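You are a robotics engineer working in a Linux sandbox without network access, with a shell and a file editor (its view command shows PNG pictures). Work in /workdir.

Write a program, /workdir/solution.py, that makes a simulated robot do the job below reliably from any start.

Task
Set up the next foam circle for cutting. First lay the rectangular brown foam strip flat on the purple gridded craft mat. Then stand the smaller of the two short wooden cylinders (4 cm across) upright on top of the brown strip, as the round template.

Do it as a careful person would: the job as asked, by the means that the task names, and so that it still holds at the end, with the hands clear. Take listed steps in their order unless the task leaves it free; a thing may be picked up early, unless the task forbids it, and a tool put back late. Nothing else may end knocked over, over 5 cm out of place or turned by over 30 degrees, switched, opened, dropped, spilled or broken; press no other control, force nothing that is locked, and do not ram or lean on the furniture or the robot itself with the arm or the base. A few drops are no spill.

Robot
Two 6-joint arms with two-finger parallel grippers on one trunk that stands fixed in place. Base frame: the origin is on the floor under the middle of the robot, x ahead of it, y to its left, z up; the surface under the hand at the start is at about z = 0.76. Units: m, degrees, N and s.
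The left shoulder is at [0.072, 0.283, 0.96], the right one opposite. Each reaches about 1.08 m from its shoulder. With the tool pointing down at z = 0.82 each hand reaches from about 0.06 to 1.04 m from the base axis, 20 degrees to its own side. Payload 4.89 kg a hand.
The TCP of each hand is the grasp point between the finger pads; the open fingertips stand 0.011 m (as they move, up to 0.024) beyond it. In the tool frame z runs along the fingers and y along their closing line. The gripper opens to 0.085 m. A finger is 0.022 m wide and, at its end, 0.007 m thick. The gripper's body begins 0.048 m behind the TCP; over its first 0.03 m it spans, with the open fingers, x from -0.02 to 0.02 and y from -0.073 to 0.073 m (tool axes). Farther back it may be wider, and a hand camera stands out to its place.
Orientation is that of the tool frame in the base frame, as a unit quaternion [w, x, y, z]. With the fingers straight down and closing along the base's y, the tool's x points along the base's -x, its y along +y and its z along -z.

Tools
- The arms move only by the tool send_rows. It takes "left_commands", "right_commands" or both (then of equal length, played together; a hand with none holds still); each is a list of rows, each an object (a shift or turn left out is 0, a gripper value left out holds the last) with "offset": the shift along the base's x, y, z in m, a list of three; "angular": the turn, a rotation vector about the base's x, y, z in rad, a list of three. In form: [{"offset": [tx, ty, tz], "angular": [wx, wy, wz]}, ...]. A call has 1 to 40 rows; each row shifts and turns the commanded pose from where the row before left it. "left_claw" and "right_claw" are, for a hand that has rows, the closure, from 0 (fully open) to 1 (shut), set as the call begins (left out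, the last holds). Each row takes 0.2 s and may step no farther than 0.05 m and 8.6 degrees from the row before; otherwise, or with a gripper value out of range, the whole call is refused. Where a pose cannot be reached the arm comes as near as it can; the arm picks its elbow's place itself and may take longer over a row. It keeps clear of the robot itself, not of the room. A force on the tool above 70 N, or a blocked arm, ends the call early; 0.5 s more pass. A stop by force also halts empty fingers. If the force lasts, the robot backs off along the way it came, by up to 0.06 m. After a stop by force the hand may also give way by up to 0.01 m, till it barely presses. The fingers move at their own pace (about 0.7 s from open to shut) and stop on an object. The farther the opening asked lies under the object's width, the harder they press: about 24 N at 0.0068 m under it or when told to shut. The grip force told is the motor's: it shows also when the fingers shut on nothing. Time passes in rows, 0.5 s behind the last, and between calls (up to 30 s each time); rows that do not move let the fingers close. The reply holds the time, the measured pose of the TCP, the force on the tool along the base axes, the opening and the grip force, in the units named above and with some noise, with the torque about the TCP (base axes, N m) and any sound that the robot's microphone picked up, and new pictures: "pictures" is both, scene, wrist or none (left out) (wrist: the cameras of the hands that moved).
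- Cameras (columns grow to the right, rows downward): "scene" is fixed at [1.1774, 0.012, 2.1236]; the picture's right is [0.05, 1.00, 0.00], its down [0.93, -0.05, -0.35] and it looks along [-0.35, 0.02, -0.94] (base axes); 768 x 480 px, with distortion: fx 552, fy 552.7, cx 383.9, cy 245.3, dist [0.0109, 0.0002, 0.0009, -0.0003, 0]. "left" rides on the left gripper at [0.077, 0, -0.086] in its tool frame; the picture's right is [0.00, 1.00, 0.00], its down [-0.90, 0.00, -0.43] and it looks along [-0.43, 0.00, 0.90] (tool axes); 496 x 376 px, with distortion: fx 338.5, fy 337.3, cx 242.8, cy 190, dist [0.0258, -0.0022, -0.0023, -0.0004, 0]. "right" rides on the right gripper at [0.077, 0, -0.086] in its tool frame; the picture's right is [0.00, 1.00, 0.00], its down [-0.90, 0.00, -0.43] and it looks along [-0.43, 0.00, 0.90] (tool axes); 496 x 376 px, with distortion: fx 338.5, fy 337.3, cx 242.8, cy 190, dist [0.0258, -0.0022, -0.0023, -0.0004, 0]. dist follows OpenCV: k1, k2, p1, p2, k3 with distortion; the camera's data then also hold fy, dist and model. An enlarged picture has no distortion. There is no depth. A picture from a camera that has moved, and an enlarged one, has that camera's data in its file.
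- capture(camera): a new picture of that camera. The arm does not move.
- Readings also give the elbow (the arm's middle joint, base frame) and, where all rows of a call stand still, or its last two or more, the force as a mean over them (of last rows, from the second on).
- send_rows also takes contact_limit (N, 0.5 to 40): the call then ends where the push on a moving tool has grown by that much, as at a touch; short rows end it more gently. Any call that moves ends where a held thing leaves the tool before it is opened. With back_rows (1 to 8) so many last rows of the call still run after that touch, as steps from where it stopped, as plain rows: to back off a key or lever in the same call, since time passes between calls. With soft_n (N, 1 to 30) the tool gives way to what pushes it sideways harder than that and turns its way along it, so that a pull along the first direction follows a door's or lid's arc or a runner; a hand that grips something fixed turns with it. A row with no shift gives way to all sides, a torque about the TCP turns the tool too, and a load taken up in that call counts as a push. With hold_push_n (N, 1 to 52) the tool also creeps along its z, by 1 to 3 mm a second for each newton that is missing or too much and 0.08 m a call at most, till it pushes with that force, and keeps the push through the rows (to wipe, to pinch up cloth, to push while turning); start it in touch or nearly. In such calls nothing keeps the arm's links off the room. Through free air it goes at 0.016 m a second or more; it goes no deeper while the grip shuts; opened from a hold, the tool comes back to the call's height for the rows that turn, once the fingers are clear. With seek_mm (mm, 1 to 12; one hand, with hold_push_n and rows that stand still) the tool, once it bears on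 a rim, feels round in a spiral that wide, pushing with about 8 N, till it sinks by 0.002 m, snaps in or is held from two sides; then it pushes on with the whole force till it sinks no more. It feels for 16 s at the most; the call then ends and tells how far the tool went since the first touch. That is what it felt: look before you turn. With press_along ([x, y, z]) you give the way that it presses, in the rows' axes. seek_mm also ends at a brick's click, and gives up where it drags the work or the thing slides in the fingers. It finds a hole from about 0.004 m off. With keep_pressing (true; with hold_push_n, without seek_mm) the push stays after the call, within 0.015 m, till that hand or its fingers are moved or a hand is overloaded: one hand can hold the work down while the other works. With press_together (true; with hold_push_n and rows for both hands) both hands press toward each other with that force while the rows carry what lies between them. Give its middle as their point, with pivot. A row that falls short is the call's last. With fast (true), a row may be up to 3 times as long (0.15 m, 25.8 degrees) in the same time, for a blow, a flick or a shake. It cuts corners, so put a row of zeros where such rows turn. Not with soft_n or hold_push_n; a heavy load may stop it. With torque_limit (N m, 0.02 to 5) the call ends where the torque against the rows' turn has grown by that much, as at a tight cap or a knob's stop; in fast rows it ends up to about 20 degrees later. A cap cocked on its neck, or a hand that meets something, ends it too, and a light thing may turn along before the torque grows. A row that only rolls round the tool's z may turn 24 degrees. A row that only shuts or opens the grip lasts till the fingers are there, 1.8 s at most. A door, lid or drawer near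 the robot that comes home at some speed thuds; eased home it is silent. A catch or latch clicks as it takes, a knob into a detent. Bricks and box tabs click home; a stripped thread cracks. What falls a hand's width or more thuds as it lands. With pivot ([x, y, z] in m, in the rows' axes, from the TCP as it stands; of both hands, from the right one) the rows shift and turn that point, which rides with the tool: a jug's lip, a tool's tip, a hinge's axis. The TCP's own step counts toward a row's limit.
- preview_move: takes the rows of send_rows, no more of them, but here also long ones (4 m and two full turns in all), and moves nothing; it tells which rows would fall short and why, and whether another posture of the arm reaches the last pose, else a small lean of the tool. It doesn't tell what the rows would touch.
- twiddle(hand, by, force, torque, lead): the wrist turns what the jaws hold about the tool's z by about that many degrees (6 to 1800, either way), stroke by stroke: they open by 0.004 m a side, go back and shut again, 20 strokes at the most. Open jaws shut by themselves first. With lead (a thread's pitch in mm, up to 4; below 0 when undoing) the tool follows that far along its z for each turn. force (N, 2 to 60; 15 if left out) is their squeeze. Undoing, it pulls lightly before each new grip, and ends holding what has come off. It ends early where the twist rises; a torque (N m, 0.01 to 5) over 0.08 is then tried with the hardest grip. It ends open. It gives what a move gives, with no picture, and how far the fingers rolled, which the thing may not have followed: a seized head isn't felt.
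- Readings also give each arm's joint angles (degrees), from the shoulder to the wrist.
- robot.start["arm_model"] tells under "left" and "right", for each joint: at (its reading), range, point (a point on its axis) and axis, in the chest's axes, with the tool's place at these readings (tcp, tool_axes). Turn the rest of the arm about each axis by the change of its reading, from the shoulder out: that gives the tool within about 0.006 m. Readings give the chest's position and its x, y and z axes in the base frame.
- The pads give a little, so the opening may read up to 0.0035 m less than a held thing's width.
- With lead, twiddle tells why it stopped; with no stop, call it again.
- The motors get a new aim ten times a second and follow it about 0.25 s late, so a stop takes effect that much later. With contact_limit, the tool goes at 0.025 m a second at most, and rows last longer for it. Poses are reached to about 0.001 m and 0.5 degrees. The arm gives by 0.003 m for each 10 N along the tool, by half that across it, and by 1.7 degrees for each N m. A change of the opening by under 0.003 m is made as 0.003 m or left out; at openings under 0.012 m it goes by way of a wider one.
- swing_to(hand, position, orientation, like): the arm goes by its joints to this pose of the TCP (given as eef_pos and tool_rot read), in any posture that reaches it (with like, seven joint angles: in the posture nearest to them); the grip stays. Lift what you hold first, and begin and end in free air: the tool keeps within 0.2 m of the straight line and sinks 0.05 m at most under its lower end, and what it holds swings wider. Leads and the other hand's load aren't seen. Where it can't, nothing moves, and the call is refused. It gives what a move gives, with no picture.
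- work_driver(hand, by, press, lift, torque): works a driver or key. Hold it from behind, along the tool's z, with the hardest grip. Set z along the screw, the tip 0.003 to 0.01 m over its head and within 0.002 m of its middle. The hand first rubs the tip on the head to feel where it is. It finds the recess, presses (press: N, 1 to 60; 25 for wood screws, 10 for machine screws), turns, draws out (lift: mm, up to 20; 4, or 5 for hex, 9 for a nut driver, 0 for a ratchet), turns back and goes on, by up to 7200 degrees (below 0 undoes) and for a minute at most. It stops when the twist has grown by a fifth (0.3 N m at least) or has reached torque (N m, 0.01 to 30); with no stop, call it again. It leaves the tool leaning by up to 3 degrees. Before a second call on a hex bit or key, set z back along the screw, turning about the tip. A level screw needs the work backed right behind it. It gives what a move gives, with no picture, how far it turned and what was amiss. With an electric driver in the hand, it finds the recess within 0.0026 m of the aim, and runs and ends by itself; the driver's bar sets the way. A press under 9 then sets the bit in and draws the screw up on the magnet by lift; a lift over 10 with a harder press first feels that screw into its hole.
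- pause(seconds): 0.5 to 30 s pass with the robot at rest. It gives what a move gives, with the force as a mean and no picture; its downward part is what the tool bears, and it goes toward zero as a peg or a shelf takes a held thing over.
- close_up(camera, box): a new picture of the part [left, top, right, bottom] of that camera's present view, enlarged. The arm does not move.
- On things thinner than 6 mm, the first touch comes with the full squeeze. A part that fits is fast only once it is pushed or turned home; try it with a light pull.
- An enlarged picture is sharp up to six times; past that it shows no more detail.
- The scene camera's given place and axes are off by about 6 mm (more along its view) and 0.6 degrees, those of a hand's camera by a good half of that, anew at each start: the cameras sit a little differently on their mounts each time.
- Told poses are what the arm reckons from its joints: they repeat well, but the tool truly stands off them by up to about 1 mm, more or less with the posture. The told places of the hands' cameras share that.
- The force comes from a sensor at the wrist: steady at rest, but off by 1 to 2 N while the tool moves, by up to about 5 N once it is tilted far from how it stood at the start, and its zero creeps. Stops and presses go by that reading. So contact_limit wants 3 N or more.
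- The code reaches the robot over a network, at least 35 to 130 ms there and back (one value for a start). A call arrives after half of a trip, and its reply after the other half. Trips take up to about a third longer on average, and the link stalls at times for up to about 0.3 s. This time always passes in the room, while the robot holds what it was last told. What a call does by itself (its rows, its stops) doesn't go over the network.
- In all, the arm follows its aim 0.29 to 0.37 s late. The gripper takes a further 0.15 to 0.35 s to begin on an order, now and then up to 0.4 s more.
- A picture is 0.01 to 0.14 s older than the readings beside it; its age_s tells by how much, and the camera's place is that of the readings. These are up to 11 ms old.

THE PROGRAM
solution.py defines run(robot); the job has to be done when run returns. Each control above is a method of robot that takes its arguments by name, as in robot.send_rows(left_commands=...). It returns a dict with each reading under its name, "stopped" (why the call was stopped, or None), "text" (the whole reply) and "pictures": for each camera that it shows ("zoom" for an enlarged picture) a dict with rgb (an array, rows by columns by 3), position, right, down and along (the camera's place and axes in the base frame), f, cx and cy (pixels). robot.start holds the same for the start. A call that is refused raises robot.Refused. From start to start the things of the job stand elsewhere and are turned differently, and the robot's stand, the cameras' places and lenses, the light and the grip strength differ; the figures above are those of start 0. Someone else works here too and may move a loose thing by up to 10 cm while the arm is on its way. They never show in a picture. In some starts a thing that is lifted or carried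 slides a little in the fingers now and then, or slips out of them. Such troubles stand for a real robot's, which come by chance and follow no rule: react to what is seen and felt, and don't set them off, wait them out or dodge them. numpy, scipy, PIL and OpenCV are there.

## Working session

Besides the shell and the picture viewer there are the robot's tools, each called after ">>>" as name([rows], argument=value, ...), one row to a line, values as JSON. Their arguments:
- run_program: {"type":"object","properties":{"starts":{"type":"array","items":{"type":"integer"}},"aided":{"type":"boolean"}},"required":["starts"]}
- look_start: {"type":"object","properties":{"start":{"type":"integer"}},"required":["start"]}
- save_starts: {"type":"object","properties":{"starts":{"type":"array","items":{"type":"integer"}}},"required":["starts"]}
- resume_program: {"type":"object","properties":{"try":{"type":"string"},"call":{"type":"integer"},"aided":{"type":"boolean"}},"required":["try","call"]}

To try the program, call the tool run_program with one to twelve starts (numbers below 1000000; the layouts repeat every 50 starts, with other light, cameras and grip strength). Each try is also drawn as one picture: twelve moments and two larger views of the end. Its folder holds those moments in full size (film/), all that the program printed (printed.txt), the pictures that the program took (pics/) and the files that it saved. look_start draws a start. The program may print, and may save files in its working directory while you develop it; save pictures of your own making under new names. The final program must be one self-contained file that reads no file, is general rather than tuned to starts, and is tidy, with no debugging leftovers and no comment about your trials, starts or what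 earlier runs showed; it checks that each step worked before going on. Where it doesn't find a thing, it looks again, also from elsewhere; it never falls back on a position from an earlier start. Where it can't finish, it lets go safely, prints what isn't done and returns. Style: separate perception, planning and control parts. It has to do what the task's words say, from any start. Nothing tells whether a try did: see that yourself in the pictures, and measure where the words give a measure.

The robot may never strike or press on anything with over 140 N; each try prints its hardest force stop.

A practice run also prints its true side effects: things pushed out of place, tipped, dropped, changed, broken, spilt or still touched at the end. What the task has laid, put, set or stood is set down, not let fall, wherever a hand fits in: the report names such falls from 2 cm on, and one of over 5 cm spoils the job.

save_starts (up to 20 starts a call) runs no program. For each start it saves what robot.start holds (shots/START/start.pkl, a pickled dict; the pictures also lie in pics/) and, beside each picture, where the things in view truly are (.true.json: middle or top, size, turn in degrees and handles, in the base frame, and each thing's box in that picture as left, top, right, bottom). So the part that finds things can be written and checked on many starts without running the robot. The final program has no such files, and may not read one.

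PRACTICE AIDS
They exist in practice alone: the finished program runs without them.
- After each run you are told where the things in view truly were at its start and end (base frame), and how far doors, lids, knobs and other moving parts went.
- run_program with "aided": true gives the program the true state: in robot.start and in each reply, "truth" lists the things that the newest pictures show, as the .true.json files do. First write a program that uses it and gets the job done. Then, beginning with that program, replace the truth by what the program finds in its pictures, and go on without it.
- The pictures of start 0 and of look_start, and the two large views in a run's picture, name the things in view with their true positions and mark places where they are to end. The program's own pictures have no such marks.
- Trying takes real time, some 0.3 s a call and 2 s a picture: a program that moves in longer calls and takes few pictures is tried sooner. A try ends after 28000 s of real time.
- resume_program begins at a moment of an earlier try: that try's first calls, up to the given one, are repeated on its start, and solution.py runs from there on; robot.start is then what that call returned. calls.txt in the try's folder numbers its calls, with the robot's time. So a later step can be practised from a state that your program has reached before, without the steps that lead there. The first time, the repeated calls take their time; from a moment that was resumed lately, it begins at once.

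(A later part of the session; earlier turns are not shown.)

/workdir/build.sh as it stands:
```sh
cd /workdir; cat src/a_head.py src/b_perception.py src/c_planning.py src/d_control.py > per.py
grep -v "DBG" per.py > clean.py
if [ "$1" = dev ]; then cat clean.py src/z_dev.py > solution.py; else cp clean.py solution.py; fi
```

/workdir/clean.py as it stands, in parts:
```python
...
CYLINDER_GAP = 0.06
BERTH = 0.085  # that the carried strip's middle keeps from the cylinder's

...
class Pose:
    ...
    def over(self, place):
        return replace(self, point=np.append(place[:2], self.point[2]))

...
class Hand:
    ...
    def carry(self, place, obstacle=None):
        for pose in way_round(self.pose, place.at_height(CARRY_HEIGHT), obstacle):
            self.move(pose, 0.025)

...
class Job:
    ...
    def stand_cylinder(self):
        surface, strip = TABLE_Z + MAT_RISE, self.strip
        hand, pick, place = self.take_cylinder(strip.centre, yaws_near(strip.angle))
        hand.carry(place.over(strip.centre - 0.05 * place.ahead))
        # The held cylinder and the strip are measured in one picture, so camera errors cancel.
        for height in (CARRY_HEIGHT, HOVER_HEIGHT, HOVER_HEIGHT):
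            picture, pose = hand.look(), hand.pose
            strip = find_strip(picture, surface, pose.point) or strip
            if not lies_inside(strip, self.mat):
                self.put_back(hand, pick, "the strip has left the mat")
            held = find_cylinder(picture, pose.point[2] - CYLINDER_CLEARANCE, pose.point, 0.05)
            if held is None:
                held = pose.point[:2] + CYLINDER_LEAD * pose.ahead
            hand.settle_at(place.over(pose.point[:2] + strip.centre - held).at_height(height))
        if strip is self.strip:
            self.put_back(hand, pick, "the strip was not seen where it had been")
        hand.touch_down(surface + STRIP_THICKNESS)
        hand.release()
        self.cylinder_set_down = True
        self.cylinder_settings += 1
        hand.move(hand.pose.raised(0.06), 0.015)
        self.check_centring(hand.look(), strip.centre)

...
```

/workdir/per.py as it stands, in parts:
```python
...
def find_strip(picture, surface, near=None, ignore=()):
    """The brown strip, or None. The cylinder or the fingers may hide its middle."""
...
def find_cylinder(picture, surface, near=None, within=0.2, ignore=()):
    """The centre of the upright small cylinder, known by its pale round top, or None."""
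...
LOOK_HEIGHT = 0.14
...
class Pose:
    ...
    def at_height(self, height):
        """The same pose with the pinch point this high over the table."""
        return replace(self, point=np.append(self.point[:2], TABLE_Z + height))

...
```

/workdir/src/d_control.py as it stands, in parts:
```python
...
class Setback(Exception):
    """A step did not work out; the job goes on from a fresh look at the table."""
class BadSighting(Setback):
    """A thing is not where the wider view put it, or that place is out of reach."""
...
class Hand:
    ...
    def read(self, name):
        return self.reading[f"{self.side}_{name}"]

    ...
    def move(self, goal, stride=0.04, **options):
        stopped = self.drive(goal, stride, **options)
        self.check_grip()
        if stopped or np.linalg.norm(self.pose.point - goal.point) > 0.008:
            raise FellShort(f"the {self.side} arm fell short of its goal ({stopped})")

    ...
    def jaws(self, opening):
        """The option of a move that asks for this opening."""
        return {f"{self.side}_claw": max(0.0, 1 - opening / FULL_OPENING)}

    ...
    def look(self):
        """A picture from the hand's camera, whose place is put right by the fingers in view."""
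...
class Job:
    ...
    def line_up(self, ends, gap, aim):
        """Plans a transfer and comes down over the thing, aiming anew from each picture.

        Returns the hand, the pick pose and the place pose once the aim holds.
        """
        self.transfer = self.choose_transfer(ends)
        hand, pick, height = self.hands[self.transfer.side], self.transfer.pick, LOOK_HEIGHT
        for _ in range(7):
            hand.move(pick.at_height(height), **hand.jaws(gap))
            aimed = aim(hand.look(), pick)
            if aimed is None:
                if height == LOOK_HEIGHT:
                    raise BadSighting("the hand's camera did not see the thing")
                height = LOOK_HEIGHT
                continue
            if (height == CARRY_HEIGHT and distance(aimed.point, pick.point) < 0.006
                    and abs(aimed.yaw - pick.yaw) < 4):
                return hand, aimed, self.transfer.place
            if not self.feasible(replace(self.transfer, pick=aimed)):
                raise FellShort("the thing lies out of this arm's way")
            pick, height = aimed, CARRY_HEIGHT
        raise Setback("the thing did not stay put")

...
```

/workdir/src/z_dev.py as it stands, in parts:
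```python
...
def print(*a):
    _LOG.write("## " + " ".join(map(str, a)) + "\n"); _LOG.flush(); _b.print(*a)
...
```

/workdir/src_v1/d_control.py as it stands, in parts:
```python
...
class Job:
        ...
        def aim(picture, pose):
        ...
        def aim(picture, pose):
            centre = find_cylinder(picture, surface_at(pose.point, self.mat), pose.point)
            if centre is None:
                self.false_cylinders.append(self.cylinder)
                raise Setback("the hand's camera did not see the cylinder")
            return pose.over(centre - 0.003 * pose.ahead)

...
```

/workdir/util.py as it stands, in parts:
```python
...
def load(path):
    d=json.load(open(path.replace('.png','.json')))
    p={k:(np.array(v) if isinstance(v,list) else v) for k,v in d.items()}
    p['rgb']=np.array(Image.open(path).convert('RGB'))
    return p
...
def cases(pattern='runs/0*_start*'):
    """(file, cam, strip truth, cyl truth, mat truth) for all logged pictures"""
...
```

```bash
cd /workdir; for s in 28 33 34 38; do echo "=== $s"; grep -B7 -A0 "^## Setback" runs/017_start$s/log.txt | cut -c1-170; done; cat slips.py
```

```text
=== 28
10 send right t=15.3 n=1 [0.4664, -0.0675, 0.8144] F[-1.0, 0.2, 1.1] op=0.056 g=0.1 J[40, 28, 0, 116, 148, 122, -95] 
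11 send right t=16.3 n=1 [0.4656, -0.0663, 0.8147] F[-0.4, -0.4, 1.2] op=0.0563 g=0.1 J[40, 28, 0, 116, 146, 122, -95] 
12 send right t=19.9 n=17 [0.466, -0.0662, 0.7822] F[-1.2, -0.3, 2.0] op=0.0563 g=0.3 J[40, 32, 0, 117, 152, 122, -96] stopped in row 15 (right hand): the force on the to
13 send right t=20.9 n=1 [0.4663, -0.0663, 0.7841] F[-0.4, 0.0, 0.7] op=0.0563 g=0.0 J[40, 32, 0, 117, 152, 122, -96] 
14 send right t=23.2 n=3 [0.4663, -0.0662, 0.7845] F[-0.5, 0.0, 1.0] op=0.042 g=6.7 J[40, 32, 0, 117, 152, 122, -96] 
15 send right t=24.9 n=5 [0.4657, -0.0661, 0.819] F[-0.4, 0.2, 0.6] op=0.042 g=6.6 J[40, 28, 0, 116, 147, 122, -96] 
16 send right t=27.7 n=17 [0.7304, -0.0206, 0.8196] F[0.5, 1.1, -0.2] op=0.0383 g=0.0 J[28, 47, 0, 84, 152, 114, -134] stopped in row 12 (right hand): the held thing left
## Setback: the thing slipped out of the fingers.
=== 33
9 capt right t=None
10 send right t=12.8 n=1 [0.5043, -0.3186, 0.8138] F[1.3, -0.1, -1.2] op=0.0562 g=0.0 J[11, 23, 0, 120, 131, 120, -67] 
11 send right t=16.6 n=17 [0.5056, -0.3187, 0.7821] F[0.6, 0.6, -0.1] op=0.0562 g=0.0 J[11, 27, 0, 121, 136, 120, -67] stopped in row 16 (right hand): the force on the to
12 send right t=17.5 n=1 [0.5044, -0.3183, 0.7843] F[0.7, 0.0, -1.2] op=0.0562 g=0.1 J[11, 26, 0, 121, 136, 120, -67] 
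13 send right t=19.3 n=3 [0.5045, -0.3182, 0.7844] F[1.1, -0.2, -0.7] op=0.0422 g=10.6 J[11, 26, 0, 121, 136, 120, -67] 
14 send right t=21.1 n=5 [0.5046, -0.3187, 0.8195] F[1.0, 0.3, -1.8] op=0.0422 g=10.5 J[11, 22, 0, 120, 130, 120, -67] 
15 send right t=26.3 n=22 [0.9165, -0.0029, 0.8193] F[3.1, 0.2, 0.1] op=0.0388 g=0.1 J[22, 67, 0, 44, 139, 107, -150] stopped in row 22 (right hand): the held thing left 
## Setback: the thing slipped out of the fingers.
=== 34
10 send right t=14.9 n=1 [0.4131, -0.0366, 0.815] F[-1.3, -1.5, -2.5] op=0.0559 g=0.0 J[45, 26, 0, 126, 168, 118, -120] 
11 send right t=18.6 n=18 [0.4129, -0.0366, 0.7821] F[-0.1, -1.1, -1.5] op=0.0564 g=0.1 J[45, 31, 0, 127, 173, 118, -120] stopped in row 16 (right hand): the force on the
12 send right t=19.6 n=1 [0.4127, -0.0365, 0.7841] F[-0.8, -0.9, -1.9] op=0.0564 g=0.0 J[45, 31, 0, 127, 173, 118, -120] 
13 send right t=21.3 n=3 [0.4126, -0.0364, 0.7844] F[-0.6, -1.0, -2.2] op=0.042 g=6.8 J[45, 31, 0, 127, 173, 118, -120] 
14 send right t=23.1 n=5 [0.4129, -0.0366, 0.8194] F[-0.8, -1.2, -2.8] op=0.042 g=6.6 J[45, 26, 0, 126, 167, 118, -120] 
15 send right t=25.0 n=6 [0.5469, -0.0153, 0.8195] F[-0.9, -1.4, -2.3] op=0.042 g=6.8 J[37, 34, 0, 111, 166, 116, -131] 
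16 send right t=28.7 n=15 [0.9074, -0.0044, 0.8197] F[-1.6, -1.5, -2.2] op=0.0389 g=0.0 J[22, 65, 0, 48, 141, 106, -152] stopped in row 15 (right hand): the held thing le
## Setback: the thing slipped out of the fingers.
=== 38
30 send left t=49.3 n=1 [0.5793, 0.2893, 0.8142] F[-1.0, 0.2, 0.2] op=0.0596 g=0.0 J[12, 28, 0, 123, 164, 120, -116] 
31 send left t=50.2 n=1 [0.5804, 0.2883, 0.8142] F[-0.7, 0.7, 0.6] op=0.0596 g=0.0 J[13, 28, 0, 123, 164, 120, -116] 
32 send left t=53.8 n=17 [0.5809, 0.2884, 0.7817] F[-0.6, 0.5, 1.2] op=0.0596 g=0.2 J[13, 32, 0, 123, 169, 120, -116] stopped in row 15 (left hand): the force on the tool
33 send left t=54.7 n=1 [0.5807, 0.2881, 0.7897] F[-0.4, 0.8, 0.4] op=0.0596 g=0.0 J[13, 31, 0, 123, 167, 119, -116] 
34 send left t=57.1 n=3 [0.5807, 0.2882, 0.7897] F[-0.7, 1.0, 0.2] op=0.0392 g=16.8 J[12, 31, 0, 123, 167, 119, -116] 
35 send left t=58.6 n=4 [0.5808, 0.2885, 0.8198] F[-0.1, 0.3, -0.6] op=0.0392 g=17.3 J[12, 27, 0, 123, 163, 119, -116] 
36 send left t=60.7 n=17 [0.6859, 0.1883, 0.8195] F[-0.3, 0.6, 0.5] op=0.032 g=0.1 J[18, 37, 0, 104, 160, 116, -128] stopped in row 7 (left hand): the held thing left the
## Setback: the thing slipped out of the fingers.
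import glob,re,sys
tot={'strip':[0,0],'cyl':[0,0]}
for d in sorted(glob.glob('runs/0*_start*')):
    n=int(d[5:8])
    if n<int(sys.argv[1]): continue
    try: L=open(d+'/log.txt').read().splitlines()
    except: continue
    ev=[];held=None
    for l in L:
        m=re.search(r't=([\d.]+) n=(\d+) \[([^\]]*)\].*op=([\d.]+) g=([\d.]+)',l)
        if not m: continue
        t,nn,pos,op,g=float(m[1]),int(m[2]),eval(m[3]),float(m[4]),float(m[5])
        if held is None and g>2 and op<0.046:
            held=('strip' if g<16.5 and op>0.0405 else 'cyl',t,g,op); tot[held[0]][0]+=1; gs=[g]
        elif held and g<1:
            slip='left the tool' in l or op<0.0405
            if slip: tot[held[0]][1]+=1
            ev.append(f"{held[0]}(g{held[2]:.0f}>{gs[-1]:.0f},op{held[3]*1000:.1f}){' SLIP@%.1f'%(t-held[1]) if slip else ''}"); held=None
        elif held: gs.append(g)
    print(d[5:],' '.join(ev))
print(tot)
```

```bash
cd /workdir; mkdir -p old_runs; mv runs/016_start7 old_runs/; python slips.py 8; ls runs/017_start32 runs/017_start32/pics | head -50; cat exp_carry.py
```

```text
008_start0 strip(g10>10,op42.0) SLIP@4.4 strip(g9>9,op42.0) cyl(g18>18,op39.1)
008_start5 strip(g7>7,op42.0) cyl(g18>18,op39.2)
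009_start1 strip(g8>8,op42.1) cyl(g22>21,op39.2)
009_start14 strip(g10>11,op42.0) cyl(g22>22,op39.2)
009_start2 strip(g7>8,op42.0) cyl(g19>19,op38.9)
009_start20 strip(g14>12,op42.1) cyl(g22>22,op38.9)
009_start3 strip(g15>15,op42.1) cyl(g24>23,op39.1) cyl(g24>24,op39.1)
009_start4 strip(g13>13,op42.0) cyl(g26>26,op39.2)
009_start6 strip(g10>10,op42.0) SLIP@3.0 strip(g12>13,op42.0) SLIP@5.0 strip(g13>13,op42.0) cyl(g22>22,op39.2) SLIP@4.6 cyl(g22>22,op38.9)
009_start7 strip(g15>16,op42.0) cyl(g24>24,op39.2)
009_start8 strip(g12>12,op42.0) cyl(g23>24,op39.1)
009_start9 strip(g10>10,op42.0) cyl(g17>21,op38.4)
010_start10 strip(g9>9,op42.0)
010_start11 strip(g10>10,op42.0) cyl(g18>18,op39.2)
010_start12 strip(g7>6,op42.2) SLIP@4.3 strip(g7>7,op42.2) SLIP@4.6 strip(g7>3,op42.2) cyl(g18>17,op39.1)
010_start13 strip(g10>10,op42.0) cyl(g20>18,op38.8)
010_start18 strip(g13>13,op42.0) cyl(g19>19,op39.1)
010_start21 strip(g11>10,op42.0) SLIP@4.3 strip(g11>11,op42.0) SLIP@4.9 strip(g10>10,op42.0) cyl(g21>21,op39.2)
010_start27 strip(g6>6,op41.9) cyl(g19>19,op39.2)
010_start30 strip(g13>13,op42.0) cyl(g20>20,op38.8)
010_start37 strip(g9>9,op42.0) SLIP@3.5 strip(g9>9,op42.0) cyl(g21>20,op39.3)
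010_start39 strip(g12>13,op42.0) cyl(g20>20,op38.9)
012_start10 strip(g9>10,op42.0) SLIP@3.0 strip(g9>9,op42.0) SLIP@4.4 strip(g10>9,op42.0) cyl(g18>16,op39.1)
012_start15 strip(g15>16,op42.1) cyl(g23>24,op38.7)
012_start16 strip(g8>9,op42.0) cyl(g18>18,op39.3)
012_start17 strip(g8>8,op42.1) cyl(g19>19,op38.6)
012_start19 strip(g13>13,op42.2) cyl(g24>24,op39.2)
012_start21 strip(g10>10,op42.0) cyl(g22>21,op39.2)
012_start22 strip(g12>12,op42.0) SLIP@4.8 strip(g12>12,op42.0) SLIP@4.6 strip(g10>10,op42.0) cyl(g24>24,op39.2)
012_start23 strip(g13>13,op42.1) cyl(g22>22,op39.2)
012_start24 cyl(g20>21,op42.0) cyl(g37>26,op39.3)
012_start25 strip(g6>6,op42.0) SLIP@6.0 strip(g6>6,op42.0) cyl(g20>20,op39.2)
013_start16 strip(g9>8,op42.0) SLIP@8.4
013_start17 strip(g8>8,op42.1)
013_start19 strip(g13>13,op42.2)
013_start27 strip(g6>6,op41.9)
013_start5 strip(g6>7,op42.0)
014_start1 strip(g8>9,op42.1) SLIP@3.2
014_start14 strip(g11>11,op42.0) strip(g11>10,op42.0) cyl(g22>22,op38.8)
014_start17 strip(g8>8,op42.1) strip(g8>8,op42.1) cyl(g19>19,op38.6)
014_start19 strip(g13>13,op42.2)
014_start27 strip(g6>6,op41.9) strip(g4>4,op41.3) SLIP@1.2
014_start5 strip(g7>7,op42.0) cyl(g3>3,op39.6) strip(g6>6,op41.2) cyl(g17>17,op39.2)
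015_start17 strip(g7>8,op42.1) strip(g8>8,op42.1) cyl(g19>19,op38.6)
015_start19 strip(g12>12,op42.2) strip(g12>11,op42.2) cyl(g24>24,op39.2)
015_start27 strip(g6>6,op41.9) cyl(g2>2,op21.1) SLIP@1.8 strip(g6>6,op41.9) cyl(g19>19,op39.2)
015_start5 strip(g7>7,op42.0) cyl(g2>2,op20.9) SLIP@1.8 strip(g7>7,op42.0) cyl(g18>18,op39.2)
016_start14 cyl(g22>21,op38.8) strip(g12>12,op42.0) cyl(g23>22,op38.8)
016_start17 strip(g8>8,op42.1) cyl(g20>19,op38.6) cyl(g19>19,op39.4)
016_start19 strip(g11>11,op42.2) cyl(g24>24,op39.2) cyl(g23>24,op39.2)
016_start2 cyl(g19>19,op38.9) strip(g8>8,op42.0) cyl(g19>19,op38.9)
016_start27 cyl(g18>19,op39.2) strip(g6>6,op41.9) cyl(g19>19,op38.7)
016_start5 cyl(g18>18,op39.2) cyl(g18>18,op38.8) strip(g7>6,op42.0) cyl(g18>18,op39.2)
016_start8 strip(g12>11,op42.0) cyl(g24>24,op38.8) cyl(g23>24,op39.1)
017_start26 strip(g13>13,op42.2) SLIP@4.4 strip(g12>12,op42.2) SLIP@3.5 strip(g12>13,op42.2) SLIP@3.7 strip(g13>13,op42.2) cyl(g22>21,op39.2)
017_start28 strip(g7>7,op42.0) SLIP@4.5 strip(g7>7,op41.5) cyl(g18>18,op39.1)
017_start29 strip(g12>12,op41.9) cyl(g25>24,op39.2)
017_start31 strip(g14>13,op42.0) cyl(g23>22,op38.9)
017_start32 strip(g8>8,op42.0) SLIP@3.9 strip(g7>7,op42.0) SLIP@1.5 strip(g8>8,op42.0) SLIP@4.5 strip(g10>10,op42.0) SLIP@3.9 strip(g8>8,op42.0) cyl(g18>18,op38.7)
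017_start33 strip(g11>10,op42.2) SLIP@7.0 strip(g11>10,op42.2) cyl(g18>21,op38.8)
017_start34 strip(g7>7,op42.0) SLIP@7.4 strip(g7>7,op42.0) cyl(g19>19,op38.9)
017_start35 strip(g7>6,op42.0) cyl(g16>16,op39.2)
017_start36 strip(g10>9,op42.0) SLIP@3.8 strip(g9>9,op42.0) SLIP@3.9 strip(g9>10,op42.0) SLIP@4.5 strip(g10>9,op42.0) cyl(g18>17,op39.3)
017_start38 strip(g8>8,op42.0) cyl(g17>17,op39.2) SLIP@3.6 cyl(g17>17,op39.2)
{'strip': [97, 29], 'cyl': [70, 4]}
runs/017_start32:
calls.txt
film
film.png
log.txt
pics
printed.txt
solution.py

runs/017_start32/pics:
000_left.json
000_left.png
000_right.json
000_right.png
000_scene.json
000_scene.png
004_scene.json
004_scene.png
007_left.json
007_left.png
011_left.json
011_left.png
024_scene.json
024_scene.png
027_left.json
027_left.png
031_left.json
031_left.png
043_scene.json
043_scene.png
046_left.json
046_left.png
050_left.json
050_left.png
063_scene.json
063_scene.png
067_left.json
067_left.png
070_left.json
070_left.png
083_scene.json
083_scene.png
087_left.json
087_left.png
090_left.json
090_left.png
102_left.json
102_left.png
106_scene.json
106_scene.png

def _run(robot):
    job = Job(robot)
    job.survey()
    spot = spot_on_mat(job.mat)
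    ends = job.strip.centre, yaws_along(job.strip.angle), spot, yaws_near(0)
    hand, pick, place = job.line_up(ends, STRIP_GAP, job.aim_at_strip)
    pick = strip_grip(job.strip, pick, job.cylinder, 0)
    hand.pinch(pick, TABLE_Z, STRIP_WIDTH, STRIP_SQUEEZE, 0.0)
    hand.lift()
    done = 0
    try:
        for i in range(6):
            hand.carry(place, job.cylinder); done += 1
            hand.carry(pick, job.cylinder); done += 1
    except Setback as e:
        print(e)
    print("carries without a slip:", done, "grip", hand.read("grip_force"))
    job.park()
```

View /workdir/runs/017_start32/film.png

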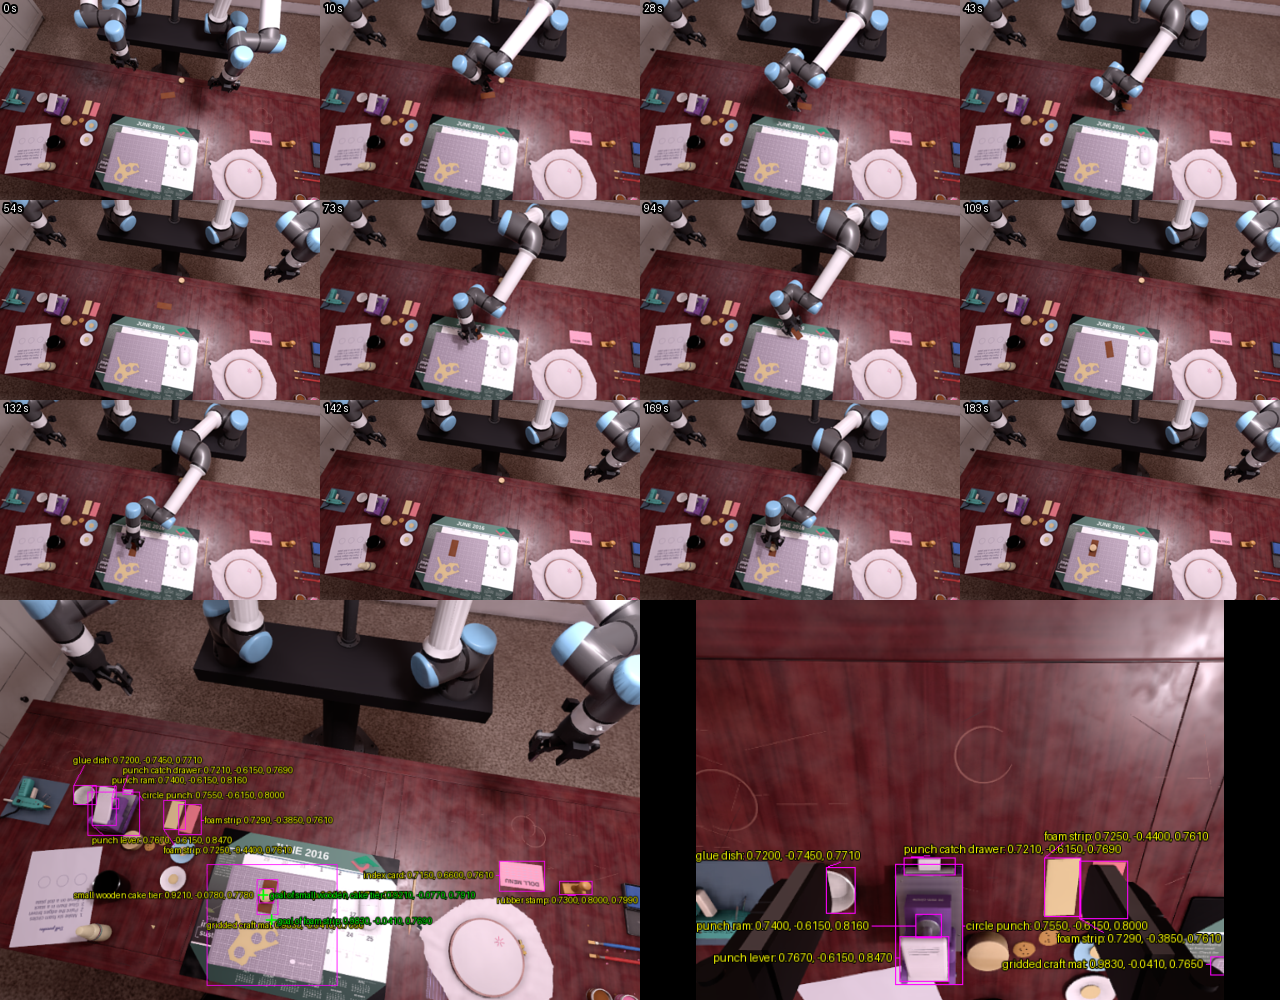

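```bash
cd /workdir; sed -n 72,95p runs/017_start26/log.txt | cut -c1-150; ls runs/017_start26/pics | grep png | tail -14; cat mont.py
```

```text
69 capt left t=None
70 send left t=117.2 n=2 [0.9208, 0.0143, 0.9249] F[0.1, 0.0, -3.0] op=0.0607 g=0.1 J[21, 60, 0, 43, 131, 106, -153] 
71 send left t=122.6 n=24 [0.4897, 0.5791, 1.0624] F[-0.2, 0.4, -0.2] op=0.0607 g=0.1 J[-38, -6, 0, 108, 101, 90, -37] 
72 capt scene t=None
73 capt scene t=None
74 prev left t=None every row is in reach
75 send left t=128.9 n=21 [0.637, 0.2389, 0.9249] F[-0.7, 0.2, -2.5] op=0.0607 g=0.1 J[13, 19, 0, 116, 159, 111, -142] 
76 capt left t=None
77 prev left t=None every row is in reach
78 send left t=130.4 n=3 [0.6317, 0.2395, 0.8192] F[-0.4, -0.1, -2.6] op=0.0607 g=0.0 J[13, 31, 0, 119, 175, 111, -142] 
79 capt left t=None
80 send left t=132.0 n=3 [0.6326, 0.2404, 0.9236] F[0.2, 0.2, -2.7] op=0.0607 g=0.1 J[13, 18, 0, 116, 159, 111, -142] 
81 capt left t=None
## Setback: the hand's camera did not see the thing.
82 send left t=137.0 n=21 [0.4893, 0.5797, 1.0628] F[-0.3, -0.7, -0.9] op=0.0607 g=0.0 J[-38, -6, 0, 108, 101, 90, -38] 
83 capt scene t=None
84 prev left t=None every row is in reach
85 send left t=143.6 n=21 [0.6105, 0.2874, 0.9247] F[-0.6, 0.4, -2.5] op=0.0607 g=0.1 J[8, 14, 0, 123, 163, 109, -147] 
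86 capt left t=None
87 prev left t=None every row is in reach
88 send left t=145.1 n=3 [0.6074, 0.2882, 0.8191] F[-1.0, -0.6, -2.3] op=0.0607 g=0.0 J[8, 28, 0, 126, 181, 109, -146] 
89 capt left t=None
90 send left t=146.3 n=1 [0.6067, 0.2896, 0.8137] F[-0.6, -0.2, -1.6] op=0.0607 g=0.0 J[8, 29, 0, 126, 182, 109, -146] 
91 send left t=147.1 n=1 [0.6073, 0.2882, 0.8149] F[-0.3, -0.1, -2.2] op=0.0607 g=0.0 J[8, 29, 0, 126, 181, 109, -146] 
086_left.png
090_scene.png
091_scene.png
094_left.png
098_left.png
100_left.png
102_scene.png
105_left.png
109_left.png
118_left.png
121_left.png
124_left.png
129_left.png
133_scene.png
import sys, cv2, numpy as np
def mont(files, out, cols, scale=1.0):
    ims=[cv2.imread(f) for f in files]
    ims=[cv2.resize(i,None,fx=scale,fy=scale,interpolation=cv2.INTER_AREA if scale<1 else cv2.INTER_CUBIC) for i in ims]
    h=max(i.shape[0] for i in ims); w=max(i.shape[1] for i in ims)
    rows=(len(ims)+cols-1)//cols
    M=np.zeros((rows*h,cols*w,3),np.uint8)
    for k,i in enumerate(ims):
        r,c=divmod(k,cols); M[r*h:r*h+i.shape[0],c*w:c*w+i.shape[1]]=i
    cv2.imwrite(out,M)
if __name__=='__main__':
    mont(sys.argv[4:],sys.argv[1],int(sys.argv[2]),float(sys.argv[3]))
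```

```bash
cd /workdir; P=runs/017_start26/pics; python mont.py m1.png 2 1 $P/094_left.png $P/098_left.png $P/100_left.png $P/105_left.png
```

```text
(no output)
```

View /workdir/m1.png

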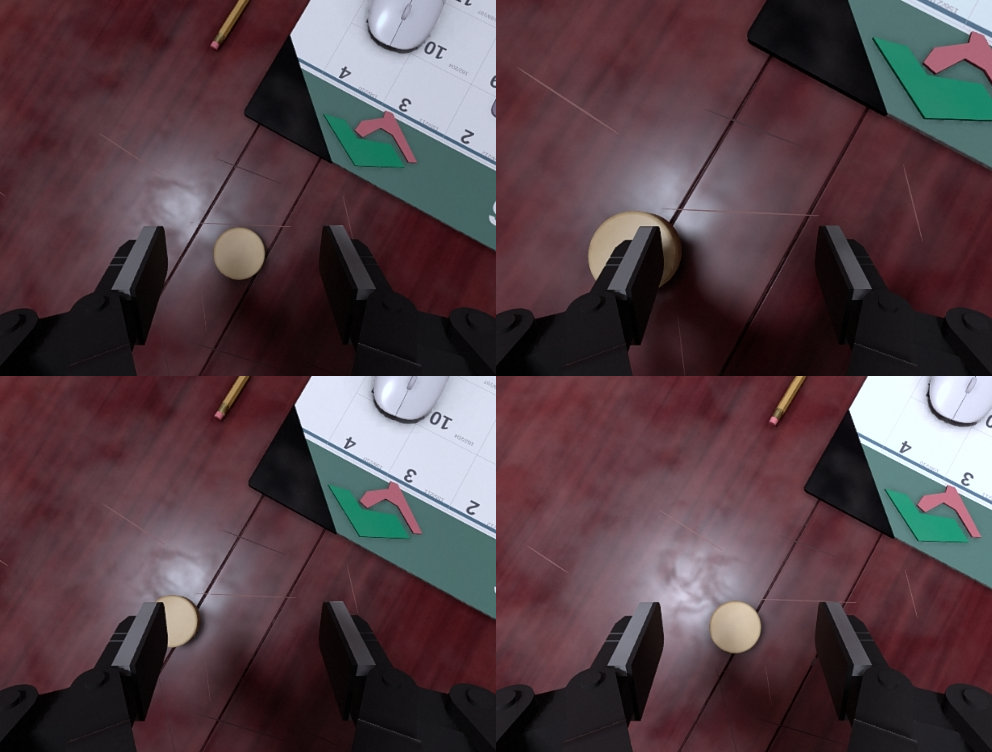

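```bash
cd /workdir; cat test_lies.py; cat test_all.py; ls shots | wc -l; cat util.py | head -40
```

```text
from util import *
from per import *
from multiprocessing import Pool
def work(c):
    f,cam,st,cy,mt=c
    p=load(f)
    if cam!='scene' or 'zoom' in f or st is None or abs(st['centre'][2]-0.767)>0.0005 or st['tilt']>0: return
    mat=find_mat(p); s=find_strip(p,0.763); cyl=find_cylinder(p,0.763)
    if mat is None or s is None: return (f,'none',mat is None,s is None)
    cl=[pt for pt in s.rim(0.008) if mat.depth_of(pt)>0.025 and not mat.bare_at(pt) and (cyl is None or distance(pt,cyl)>0.05)]
    off=None if cyl is None or cy is None or distance(cy['centre'],st['centre'])>0.01 else s.offset_of(cyl)
    return (f,len(cl),min(mat.depth_of(pt) for pt in s.rim()),off)
if __name__=='__main__':
    with Pool(2) as P: R=[r for r in P.map(work,cases()) if r]
    print(len(R))
    for r in R:
        if r[1]!=0 or r[2]<0.015: print(r)
    O=np.array([r[3] for r in R if r[1]!='none' and r[3] is not None]); print(len(O),np.abs(O).max(0))
import sys, json, pickle, time
from util import *
from per import *
import per
from multiprocessing import Pool
np.set_printoptions(precision=3,suppress=True,linewidth=200)
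def visible(p,t,z,m=12):
    a=np.radians(t['yaw']); R=np.array([[np.cos(a),-np.sin(a)],[np.sin(a),np.cos(a)]])
    c=np.array([[sx*t['size'][0]/2,sy*t['size'][1]/2] for sx in(-1,1) for sy in(-1,1)])@R.T+t['centre'][:2]
    u,v=project(p,np.c_[c,np.full(4,z)]); h,w=p['rgb'].shape[:2]
    return (u>0).all() and (u<w).all() and (v>0).all() and (v<h).all()
def work(c):
    f,cam,st,cy,mt=c
    p=load(f); out=[]
    wrist=cam!='scene'
    for kind,t,fn in (('strip',st,find_strip),('cyl',cy,find_cylinder)):
        if t is None: continue
        surf=t['foot_top_z'][0] if wrist else 0.763
        if kind=='cyl' and wrist: surf=t['centre'][2]-0.01
        vis=visible(p,t,t['foot_top_z'][1])
        if hasattr(per,'DBG'): per.DBG.clear()
        t0=time.time()
        r=fn(p,surf)
        c_=None if r is None else (r.centre if kind=='strip' else r)
        err=None if r is None else (c_-t['centre'][:2])*1000
        dbg=[(distance(d[0],t['centre']),)+tuple(map(float,d[1:])) for d in getattr(per,'DBG',[])]
        out.append((f,kind,wrist,vis,err,dbg,time.time()-t0))
    return out
if __name__=='__main__':
    C=cases()
    for d in sorted(glob.glob('shots/*')):
        t=json.load(open(d+'/pics/000_scene.true.json'))['things']
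        g=lambda n: next((x for x in t if x['name']==n),None)
        C.append((d+'/pics/000_scene.png','scene',g('foam strip'),g('small wooden cake tier'),g('gridded craft mat')))
    with Pool(os.cpu_count()) as P: R=[r for rs in P.map(work,C) for r in rs]
    pickle.dump(R,open('/tmp/R.pkl','wb'))
    for f,kind,wrist,vis,err,dbg,dt in R:
        if (err is None and vis) or (err is not None and np.abs(err).max()>(9 if wrist else 28)):
            print(f,kind,'vis' if vis else 'out',err,[np.array(d) for d in dbg if d[0]<0.03][:2])
    for kind in('strip','cyl'):
        E=np.array([r[4] for r in R if r[1]==kind and r[2] and r[4] is not None]); print(kind,'wrist found',len(E),'err rms',np.sqrt((E**2).sum(1).mean()).round(2))
    print('n',len(R),'max time',max(r[6] for r in R))
    for kind in('strip','cyl'):
      for w in (False,True):
        good=[];bad=[]
        for f,k,wrist,vis,err,dbg,dt in R:
            if k!=kind or wrist!=w: continue
            g=[d for d in dbg if d[0]<(0.008 if w else 0.03)]
            if g and vis: good.append(max(g,key=lambda d:d[2]))
            bad+=[(d,f) for d in dbg if d[0]>0.035]
        if not good: continue
        print(kind,'wrist' if w else 'scene',len(good)); print(np.percentile(np.array(good),[0,2,50,98,100],axis=0))
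        if kind=='cyl': bad=[b for b in bad if abs(b[0][1]-1)<0.16 and b[0][3]<0.55 and (b[0][4]>0.06 or b[0][5]>235) and b[0][5]>40]
        bad.sort(key=lambda b:-b[0][2])
        for b in bad[:6]: print('   bad',np.array(b[0]),b[1])
40
import json, numpy as np, cv2
from PIL import Image
def load(path):
    d=json.load(open(path.replace('.png','.json')))
    p={k:(np.array(v) if isinstance(v,list) else v) for k,v in d.items()}
    p['rgb']=np.array(Image.open(path).convert('RGB'))
    return p
import glob, os
def cases(pattern='runs/0*_start*'):
    """(file, cam, strip truth, cyl truth, mat truth) for all logged pictures"""
    out=[]
    for d in sorted(glob.glob(pattern)):
        if not os.path.exists(d+'/truth.jsonl'): continue
        pics=[f for f in sorted(glob.glob(d+'/pics/*.png')) if not os.path.basename(f).startswith('000')]
        T=[t for t in map(json.loads,open(d+'/truth.jsonl')) if t['cam']]
        if len(pics)!=len(T): print('mismatch',d,len(pics),len(T)); continue
        for f,t in list(zip(pics,T))[:26]:
            th=t['things']
            st=next((x for x in th if x['name']=='foam strip'),None)
            cy=next((x for x in th if x['name']=='small wooden cake tier'),None)
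            mt=next((x for x in th if x['name']=='gridded craft mat'),None)
            out.append((f,t['cam'],st,cy,mt))
    return out
```

```bash
cd /workdir; cat > test_alike.py <<'EOF'
from util import *
from per import *
from multiprocessing import Pool
def work(c):
    f,cam,st,cy,mt=c
    if st is None or cy is None: return None
    p=load(f)
    s=find_strip(p,0.763,ignore=[st['centre']]) if cam=='scene' else None
    y=find_cylinder(p,0.763,ignore=[cy['centre']]) if cam=='scene' else None
    return (f,cam,None if s is None else s.centre.round(3), None if y is None else y.round(3), mt and mt['centre'])
if __name__=='__main__':
    C=[c for c in cases() if c[1]=='scene']
    for d in sorted(glob.glob('shots/*')):
        t=json.load(open(d+'/pics/000_scene.true.json'))['things']
        g=lambda n: next((x for x in t if x['name']==n),None)
        C.append((d+'/pics/000_scene.png','scene',g('foam strip'),g('small wooden cake tier'),g('gridded craft mat')))
    with Pool(os.cpu_count()) as P: R=[r for r in P.map(work,C) if r]
    B=[r for r in R if r[2] is not None or r[3] is not None]
    print(len(R),len(B))
    for r in B[:40]: print(r)
EOF
timeout 550 python test_alike.py
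python - <<'EOF'
import json
t=json.load(open('/workdir/shots/0/pics/000_scene.true.json'))['things']
for x in t: print(x['name'],x.get('centre'),x.get('size'))
EOF
```

```text
312 96
('runs/008_start0/pics/024_scene.png', 'scene', array([1.239, 0.694]), None, [0.984, 0.008, 0.765])
('runs/008_start0/pics/081_scene.png', 'scene', array([1.239, 0.694]), None, [0.984, 0.008, 0.765])
('runs/008_start5/pics/003_scene.png', 'scene', None, array([1.247, 0.172]), [1.033, -0.042, 0.765])
('runs/009_start20/pics/003_scene.png', 'scene', array([1.215, 0.304]), None, [0.984, 0.008, 0.765])
('runs/009_start20/pics/024_scene.png', 'scene', array([1.216, 0.218]), None, [0.984, 0.008, 0.765])
('runs/009_start3/pics/075_scene.png', 'scene', None, array([1.204, 0.722]), [0.983, -0.041, 0.765])
('runs/009_start8/pics/025_scene.png', 'scene', None, array([1.277, 0.261]), [1.034, 0.008, 0.765])
('runs/009_start8/pics/058_scene.png', 'scene', None, array([1.276, 0.261]), [1.034, 0.008, 0.765])
('runs/009_start8/pics/059_scene.png', 'scene', None, array([ 1.157, -0.163]), [1.034, 0.008, 0.765])
('runs/009_start8/pics/063_scene.png', 'scene', None, array([1.276, 0.261]), [1.034, 0.008, 0.765])
('runs/009_start8/pics/066_scene.png', 'scene', None, array([1.277, 0.261]), [1.034, 0.008, 0.765])
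('runs/009_start8/pics/067_scene.png', 'scene', None, array([1.276, 0.261]), [1.034, 0.008, 0.765])
('runs/009_start8/pics/068_scene.png', 'scene', None, array([1.277, 0.261]), [1.034, 0.008, 0.765])
('runs/009_start8/pics/069_scene.png', 'scene', None, array([1.277, 0.261]), [1.034, 0.008, 0.765])
('runs/009_start8/pics/070_scene.png', 'scene', None, array([1.277, 0.261]), [1.034, 0.008, 0.765])
('runs/010_start10/pics/003_scene.png', 'scene', None, array([ 1.045, -0.163]), [0.934, 0.008, 0.765])
('runs/010_start10/pics/027_scene.png', 'scene', array([0.301, 0.114]), None, [0.934, 0.008, 0.765])
('runs/010_start10/pics/059_scene.png', 'scene', array([ 0.302, -0.247]), None, [0.934, 0.008, 0.765])
('runs/010_start10/pics/067_scene.png', 'scene', array([0.298, 0.131]), None, [0.934, 0.008, 0.765])
('runs/010_start10/pics/075_scene.png', 'scene', array([ 0.299, -0.146]), None, [0.934, 0.008, 0.765])
('runs/010_start10/pics/082_scene.png', 'scene', array([1.159, 0.212]), None, [0.934, 0.008, 0.765])
('runs/010_start10/pics/103_scene.png', 'scene', None, array([ 1.045, -0.163]), [0.934, 0.008, 0.765])
('runs/010_start12/pics/004_scene.png', 'scene', None, array([ 1.099, -0.499]), [0.983, -0.041, 0.765])
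('runs/010_start12/pics/022_scene.png', 'scene', None, array([ 1.099, -0.499]), [0.983, -0.041, 0.765])
('runs/010_start12/pics/040_scene.png', 'scene', None, array([ 1.099, -0.499]), [0.983, -0.041, 0.765])
('runs/010_start12/pics/062_scene.png', 'scene', None, array([ 1.099, -0.499]), [0.984, -0.041, 0.765])
('runs/010_start12/pics/063_scene.png', 'scene', None, array([ 1.099, -0.499]), [0.984, -0.041, 0.765])
('runs/010_start21/pics/098_scene.png', 'scene', array([ 1.215, -0.696]), None, [0.984, -0.042, 0.765])
('runs/010_start39/pics/026_scene.png', 'scene', array([1.271, 0.202]), None, [1.034, -0.041, 0.765])
('runs/012_start10/pics/003_scene.png', 'scene', None, array([ 1.045, -0.163]), [0.934, 0.008, 0.765])
('runs/012_start10/pics/023_scene.png', 'scene', array([1.248, 0.233]), None, [0.934, 0.008, 0.765])
('runs/012_start10/pics/067_scene.png', 'scene', array([0.298, 0.131]), None, [0.934, 0.008, 0.765])
('runs/012_start10/pics/096_scene.png', 'scene', array([ 0.302, -0.246]), None, [0.934, 0.008, 0.765])
('runs/012_start15/pics/028_scene.png', 'scene', array([0.308, 0.331]), None, [0.934, -0.092, 0.765])
('runs/012_start16/pics/003_scene.png', 'scene', None, array([0.232, 0.098]), [0.983, -0.042, 0.765])
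('runs/012_start16/pics/028_scene.png', 'scene', array([0.375, 0.224]), None, [0.984, -0.042, 0.765])
('runs/012_start16/pics/029_scene.png', 'scene', array([0.375, 0.224]), None, [0.984, -0.042, 0.765])
('runs/012_start16/pics/059_scene.png', 'scene', array([0.375, 0.224]), None, [0.984, -0.042, 0.765])
('runs/012_start17/pics/003_scene.png', 'scene', array([ 1.215, -0.522]), array([ 1.099, -0.496]), [0.983, -0.041, 0.765])
('runs/012_start17/pics/028_scene.png', 'scene', None, array([ 1.099, -0.495]), [0.984, -0.041, 0.765])
foam strip [0.501, -0.02, 0.761] [0.042, 0.095, 0.002]
gridded craft mat [0.984, 0.008, 0.765] [0.322, 0.283, 0.002]
small wooden cake tier [0.605, 0.295, 0.77] [0.04, 0.04, 0.02]
green foam scrap [0.76, 0.247, 0.765] [0.081, 0.031, 0.002]
pink foam scrap [0.783, 0.23, 0.765] [0.058, 0.031, 0.002]
pencil [0.864, 0.396, 0.763] [0.177, 0.008, 0.007]
right mouse button [0.876, 0.282, 0.776] None
scroll wheel [0.873, 0.27, 0.777] None
left mouse button [0.879, 0.258, 0.776] None
computer mouse [0.904, 0.273, 0.776] [0.058, 0.111, 0.024]
foam strip [0.729, -0.335, 0.761] [0.042, 0.095, 0.002]
floss bobbin [0.921, 0.423, 0.763] [0.016, 0.014, 0.006]
foam strip [0.725, -0.39, 0.761] [0.042, 0.095, 0.002]
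foam disc [0.837, -0.32, 0.765] [0.03, 0.03, 0.002]
doll plate [0.837, -0.32, 0.765] [0.078, 0.076, 0.01]
foam cookie [0.815, -0.395, 0.761] [0.032, 0.032, 0.002]
```

```bash
cd /workdir; cp -r src src_v3; python - <<'EOF'
p='src/d_control.py'; s=open(p).read()
old='''        for _ in range(7):
            hand.move(pick.at_height(height), **hand.jaws(gap))
            aimed = aim(hand.look(), pick)
            if aimed is None:
                if height == LOOK_HEIGHT:
                    raise BadSighting("the hand's camera did not see the thing")
                height = LOOK_HEIGHT
                continue
'''
new='''        for looks in range(7):
            hand.move(pick.at_height(height), **hand.jaws(gap))
            aimed = aim(hand.look(), pick)
            if aimed is None:
                if not looks:
                    raise BadSighting("the hand's camera did not see the thing")
                if height == LOOK_HEIGHT:
                    raise Setback("the hand's camera lost sight of the thing")
                height = LOOK_HEIGHT
                continue
'''
assert old in s
open(p,'w').write(s.replace(old,new))
EOF
sh build.sh dev; timeout 560 python test_all.py | head -60
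```

```text
runs/010_start12/pics/068_right.png cyl vis [ -7.893 -11.229] [array([  0.014,   0.977,   1.459,   0.051,   0.153, 241.054,   0.179]), array([  0.014,   0.977,   1.412,   0.051,   0.152, 241.034,   0.181])]
runs/010_start13/pics/034_right.png cyl vis None [array([  0.011,   0.793,   0.075,   0.134,   0.105, 204.59 ,   0.359])]
runs/012_start19/pics/046_right.png cyl vis None [array([ 0.006,  0.873,  0.47 ,  0.236,  0.205, 97.6  ,  0.447]), array([ 0.006,  0.883,  0.392,  0.238,  0.207, 96.224,  0.451])]
runs/012_start21/pics/038_right.png cyl vis [ 6.354 11.723] [array([  0.013,   0.983,   0.964,   0.25 ,   0.282, 109.981,   0.397]), array([  0.013,   0.983,   0.987,   0.253,   0.282, 110.033,   0.395])]
runs/012_start21/pics/041_right.png cyl vis None [array([ 0.002,  0.973,  0.26 ,  0.228,  0.199, 67.783,  0.602])]
runs/014_start1/pics/007_right.png cyl vis None []
runs/016_start14/pics/062_right.png cyl vis None []
runs/016_start14/pics/100_right.png strip vis None []
runs/016_start17/pics/068_right.png strip vis None []
runs/016_start19/pics/066_right.png strip vis None []
runs/016_start2/pics/054_right.png strip vis None []
runs/016_start27/pics/069_right.png strip vis None []
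runs/016_start5/pics/031_right.png strip vis None []
runs/016_start5/pics/086_right.png strip vis None []
runs/016_start8/pics/055_left.png strip out [23.108  3.979] [array([0.023, 0.986, 0.529])]
shots/30/pics/000_scene.png strip vis None []
strip wrist found 395 err rms 3.39
cyl wrist found 296 err rms 3.37
n 1700 max time 1.4556100368499756
strip scene 309
[[0.001 0.948 0.574]
 [0.002 0.967 0.694]
 [0.009 0.992 1.   ]
 [0.027 1.031 1.   ]
 [0.027 1.083 1.   ]]
   bad [0.491 0.874 0.706] runs/010_start10/pics/035_scene.png
   bad [0.373 0.874 0.706] runs/012_start10/pics/068_scene.png
   bad [0.49  0.874 0.691] runs/010_start10/pics/075_scene.png
   bad [0.382 0.874 0.691] runs/014_start5/pics/041_scene.png
   bad [0.383 0.874 0.691] runs/015_start5/pics/041_scene.png
   bad [0.436 0.874 0.691] runs/016_start5/pics/045_scene.png
strip wrist 367
[[0.    0.944 0.5  ]
 [0.001 0.954 0.647]
 [0.003 0.997 0.956]
 [0.006 1.073 1.   ]
 [0.007 1.085 1.   ]]
   bad [0.491 1.039 0.221] runs/016_start8/pics/036_left.png
   bad [0.628 1.094 0.206] runs/010_start18/pics/029_left.png
   bad [0.49  1.067 0.206] runs/016_start8/pics/036_left.png
   bad [0.471 0.971 0.191] runs/008_start0/pics/058_left.png
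   bad [0.583 0.978 0.191] runs/012_start10/pics/075_left.png
   bad [0.432 1.081 0.191] runs/012_start24/pics/036_right.png
cyl scene 310
[[  0.002   0.947   0.783   0.003   0.118  80.993   0.013]
 [  0.003   0.957   1.51    0.004   0.126 103.138   0.017]
 [  0.009   1.007   4.611   0.186   0.197 181.498   0.029]
 [  0.027   1.047   6.164   0.275   0.31  253.83    0.048]
 [  0.027   1.063   6.756   0.343   0.37  254.14    0.061]]
   bad [  0.875   1.123   2.729   0.109   0.164 147.866   0.08 ] shots/33/pics/000_scene.png
   bad [ 0.042  1.02   2.597  0.534  0.406 85.891  0.082] runs/008_start5/pics/063_scene.png
   bad [ 0.043  1.02   2.511  0.528  0.401 86.477  0.074] runs/016_start5/pics/100_scene.png
   bad [ 0.044  0.99   2.243  0.521  0.367 85.839  0.072] runs/015_start5/pics/109_scene.png
   bad [ 0.936  1.147  2.14   0.13   0.15  97.509  0.132] shots/35/pics/000_scene.png
   bad [  0.881   1.107   1.999   0.129   0.183 123.338   0.11 ] shots/26/pics/000_scene.png
cyl wrist 290
[[  0.      0.873   0.26    0.015   0.1    43.389   0.016]
 [  0.001   0.933   0.849   0.098   0.116  68.019   0.028]
 [  0.003   0.993   2.5     0.196   0.214 135.078   0.149]
 [  0.007   1.03    4.944   0.363   0.399 229.896   0.571]
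```

```bash
cd /workdir; python mont.py m1.png 3 0.85 runs/016_start14/pics/100_right.png runs/016_start17/pics/068_right.png runs/016_start19/pics/066_right.png runs/016_start5/pics/031_right.png runs/016_start5/pics/086_right.png runs/016_start8/pics/055_left.png runs/016_start14/pics/062_right.png runs/012_start21/pics/038_right.png runs/012_start19/pics/046_right.png
```

```text
(no output)
```

View /workdir/m1.png

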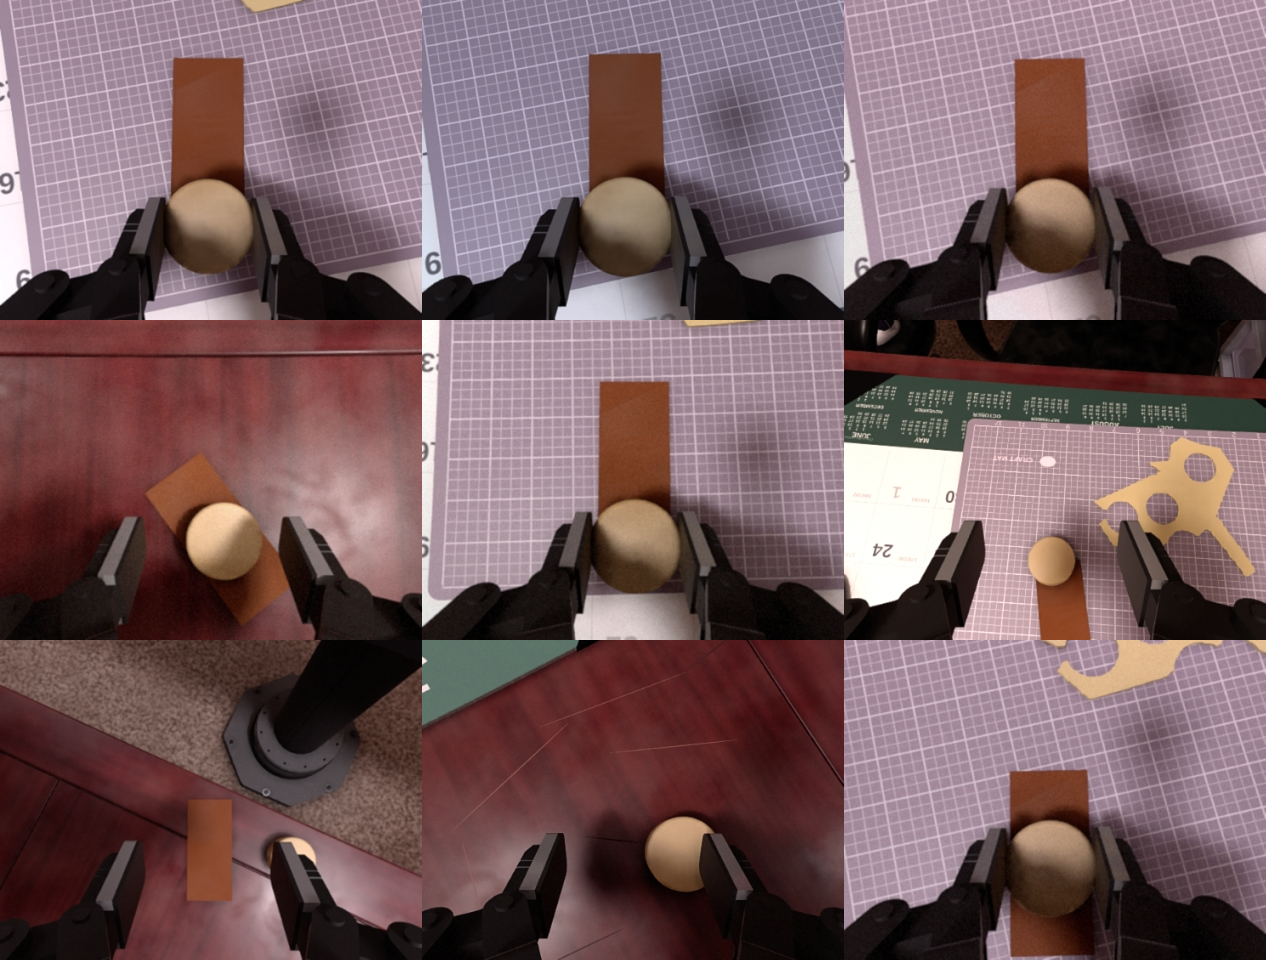

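```bash
cd /workdir; python - <<'EOF'
p='src/d_control.py'; s=open(p).read()
old="hand.carry(place.over(strip.centre - 0.05 * place.ahead))"
assert old in s
open(p,'w').write(s.replace(old,"hand.carry(place.over(strip.centre - STANDOFF * place.ahead))"))
p='src/c_planning.py'; s=open(p).read()
old="BERTH = 0.085"
assert old in s
open(p,'w').write(s.replace(old,"STANDOFF = 0.07  # from the strip's middle, at which the held cylinder hides neither of its ends\n"+old))
EOF
sh build.sh dev; awk 'length>100' clean.py; grep -n STANDOFF solution.py
```

```text
337:STANDOFF = 0.07  # from the strip's middle, at which the held cylinder hides neither of its ends
968:        hand.carry(place.over(strip.centre - STANDOFF * place.ahead))
```

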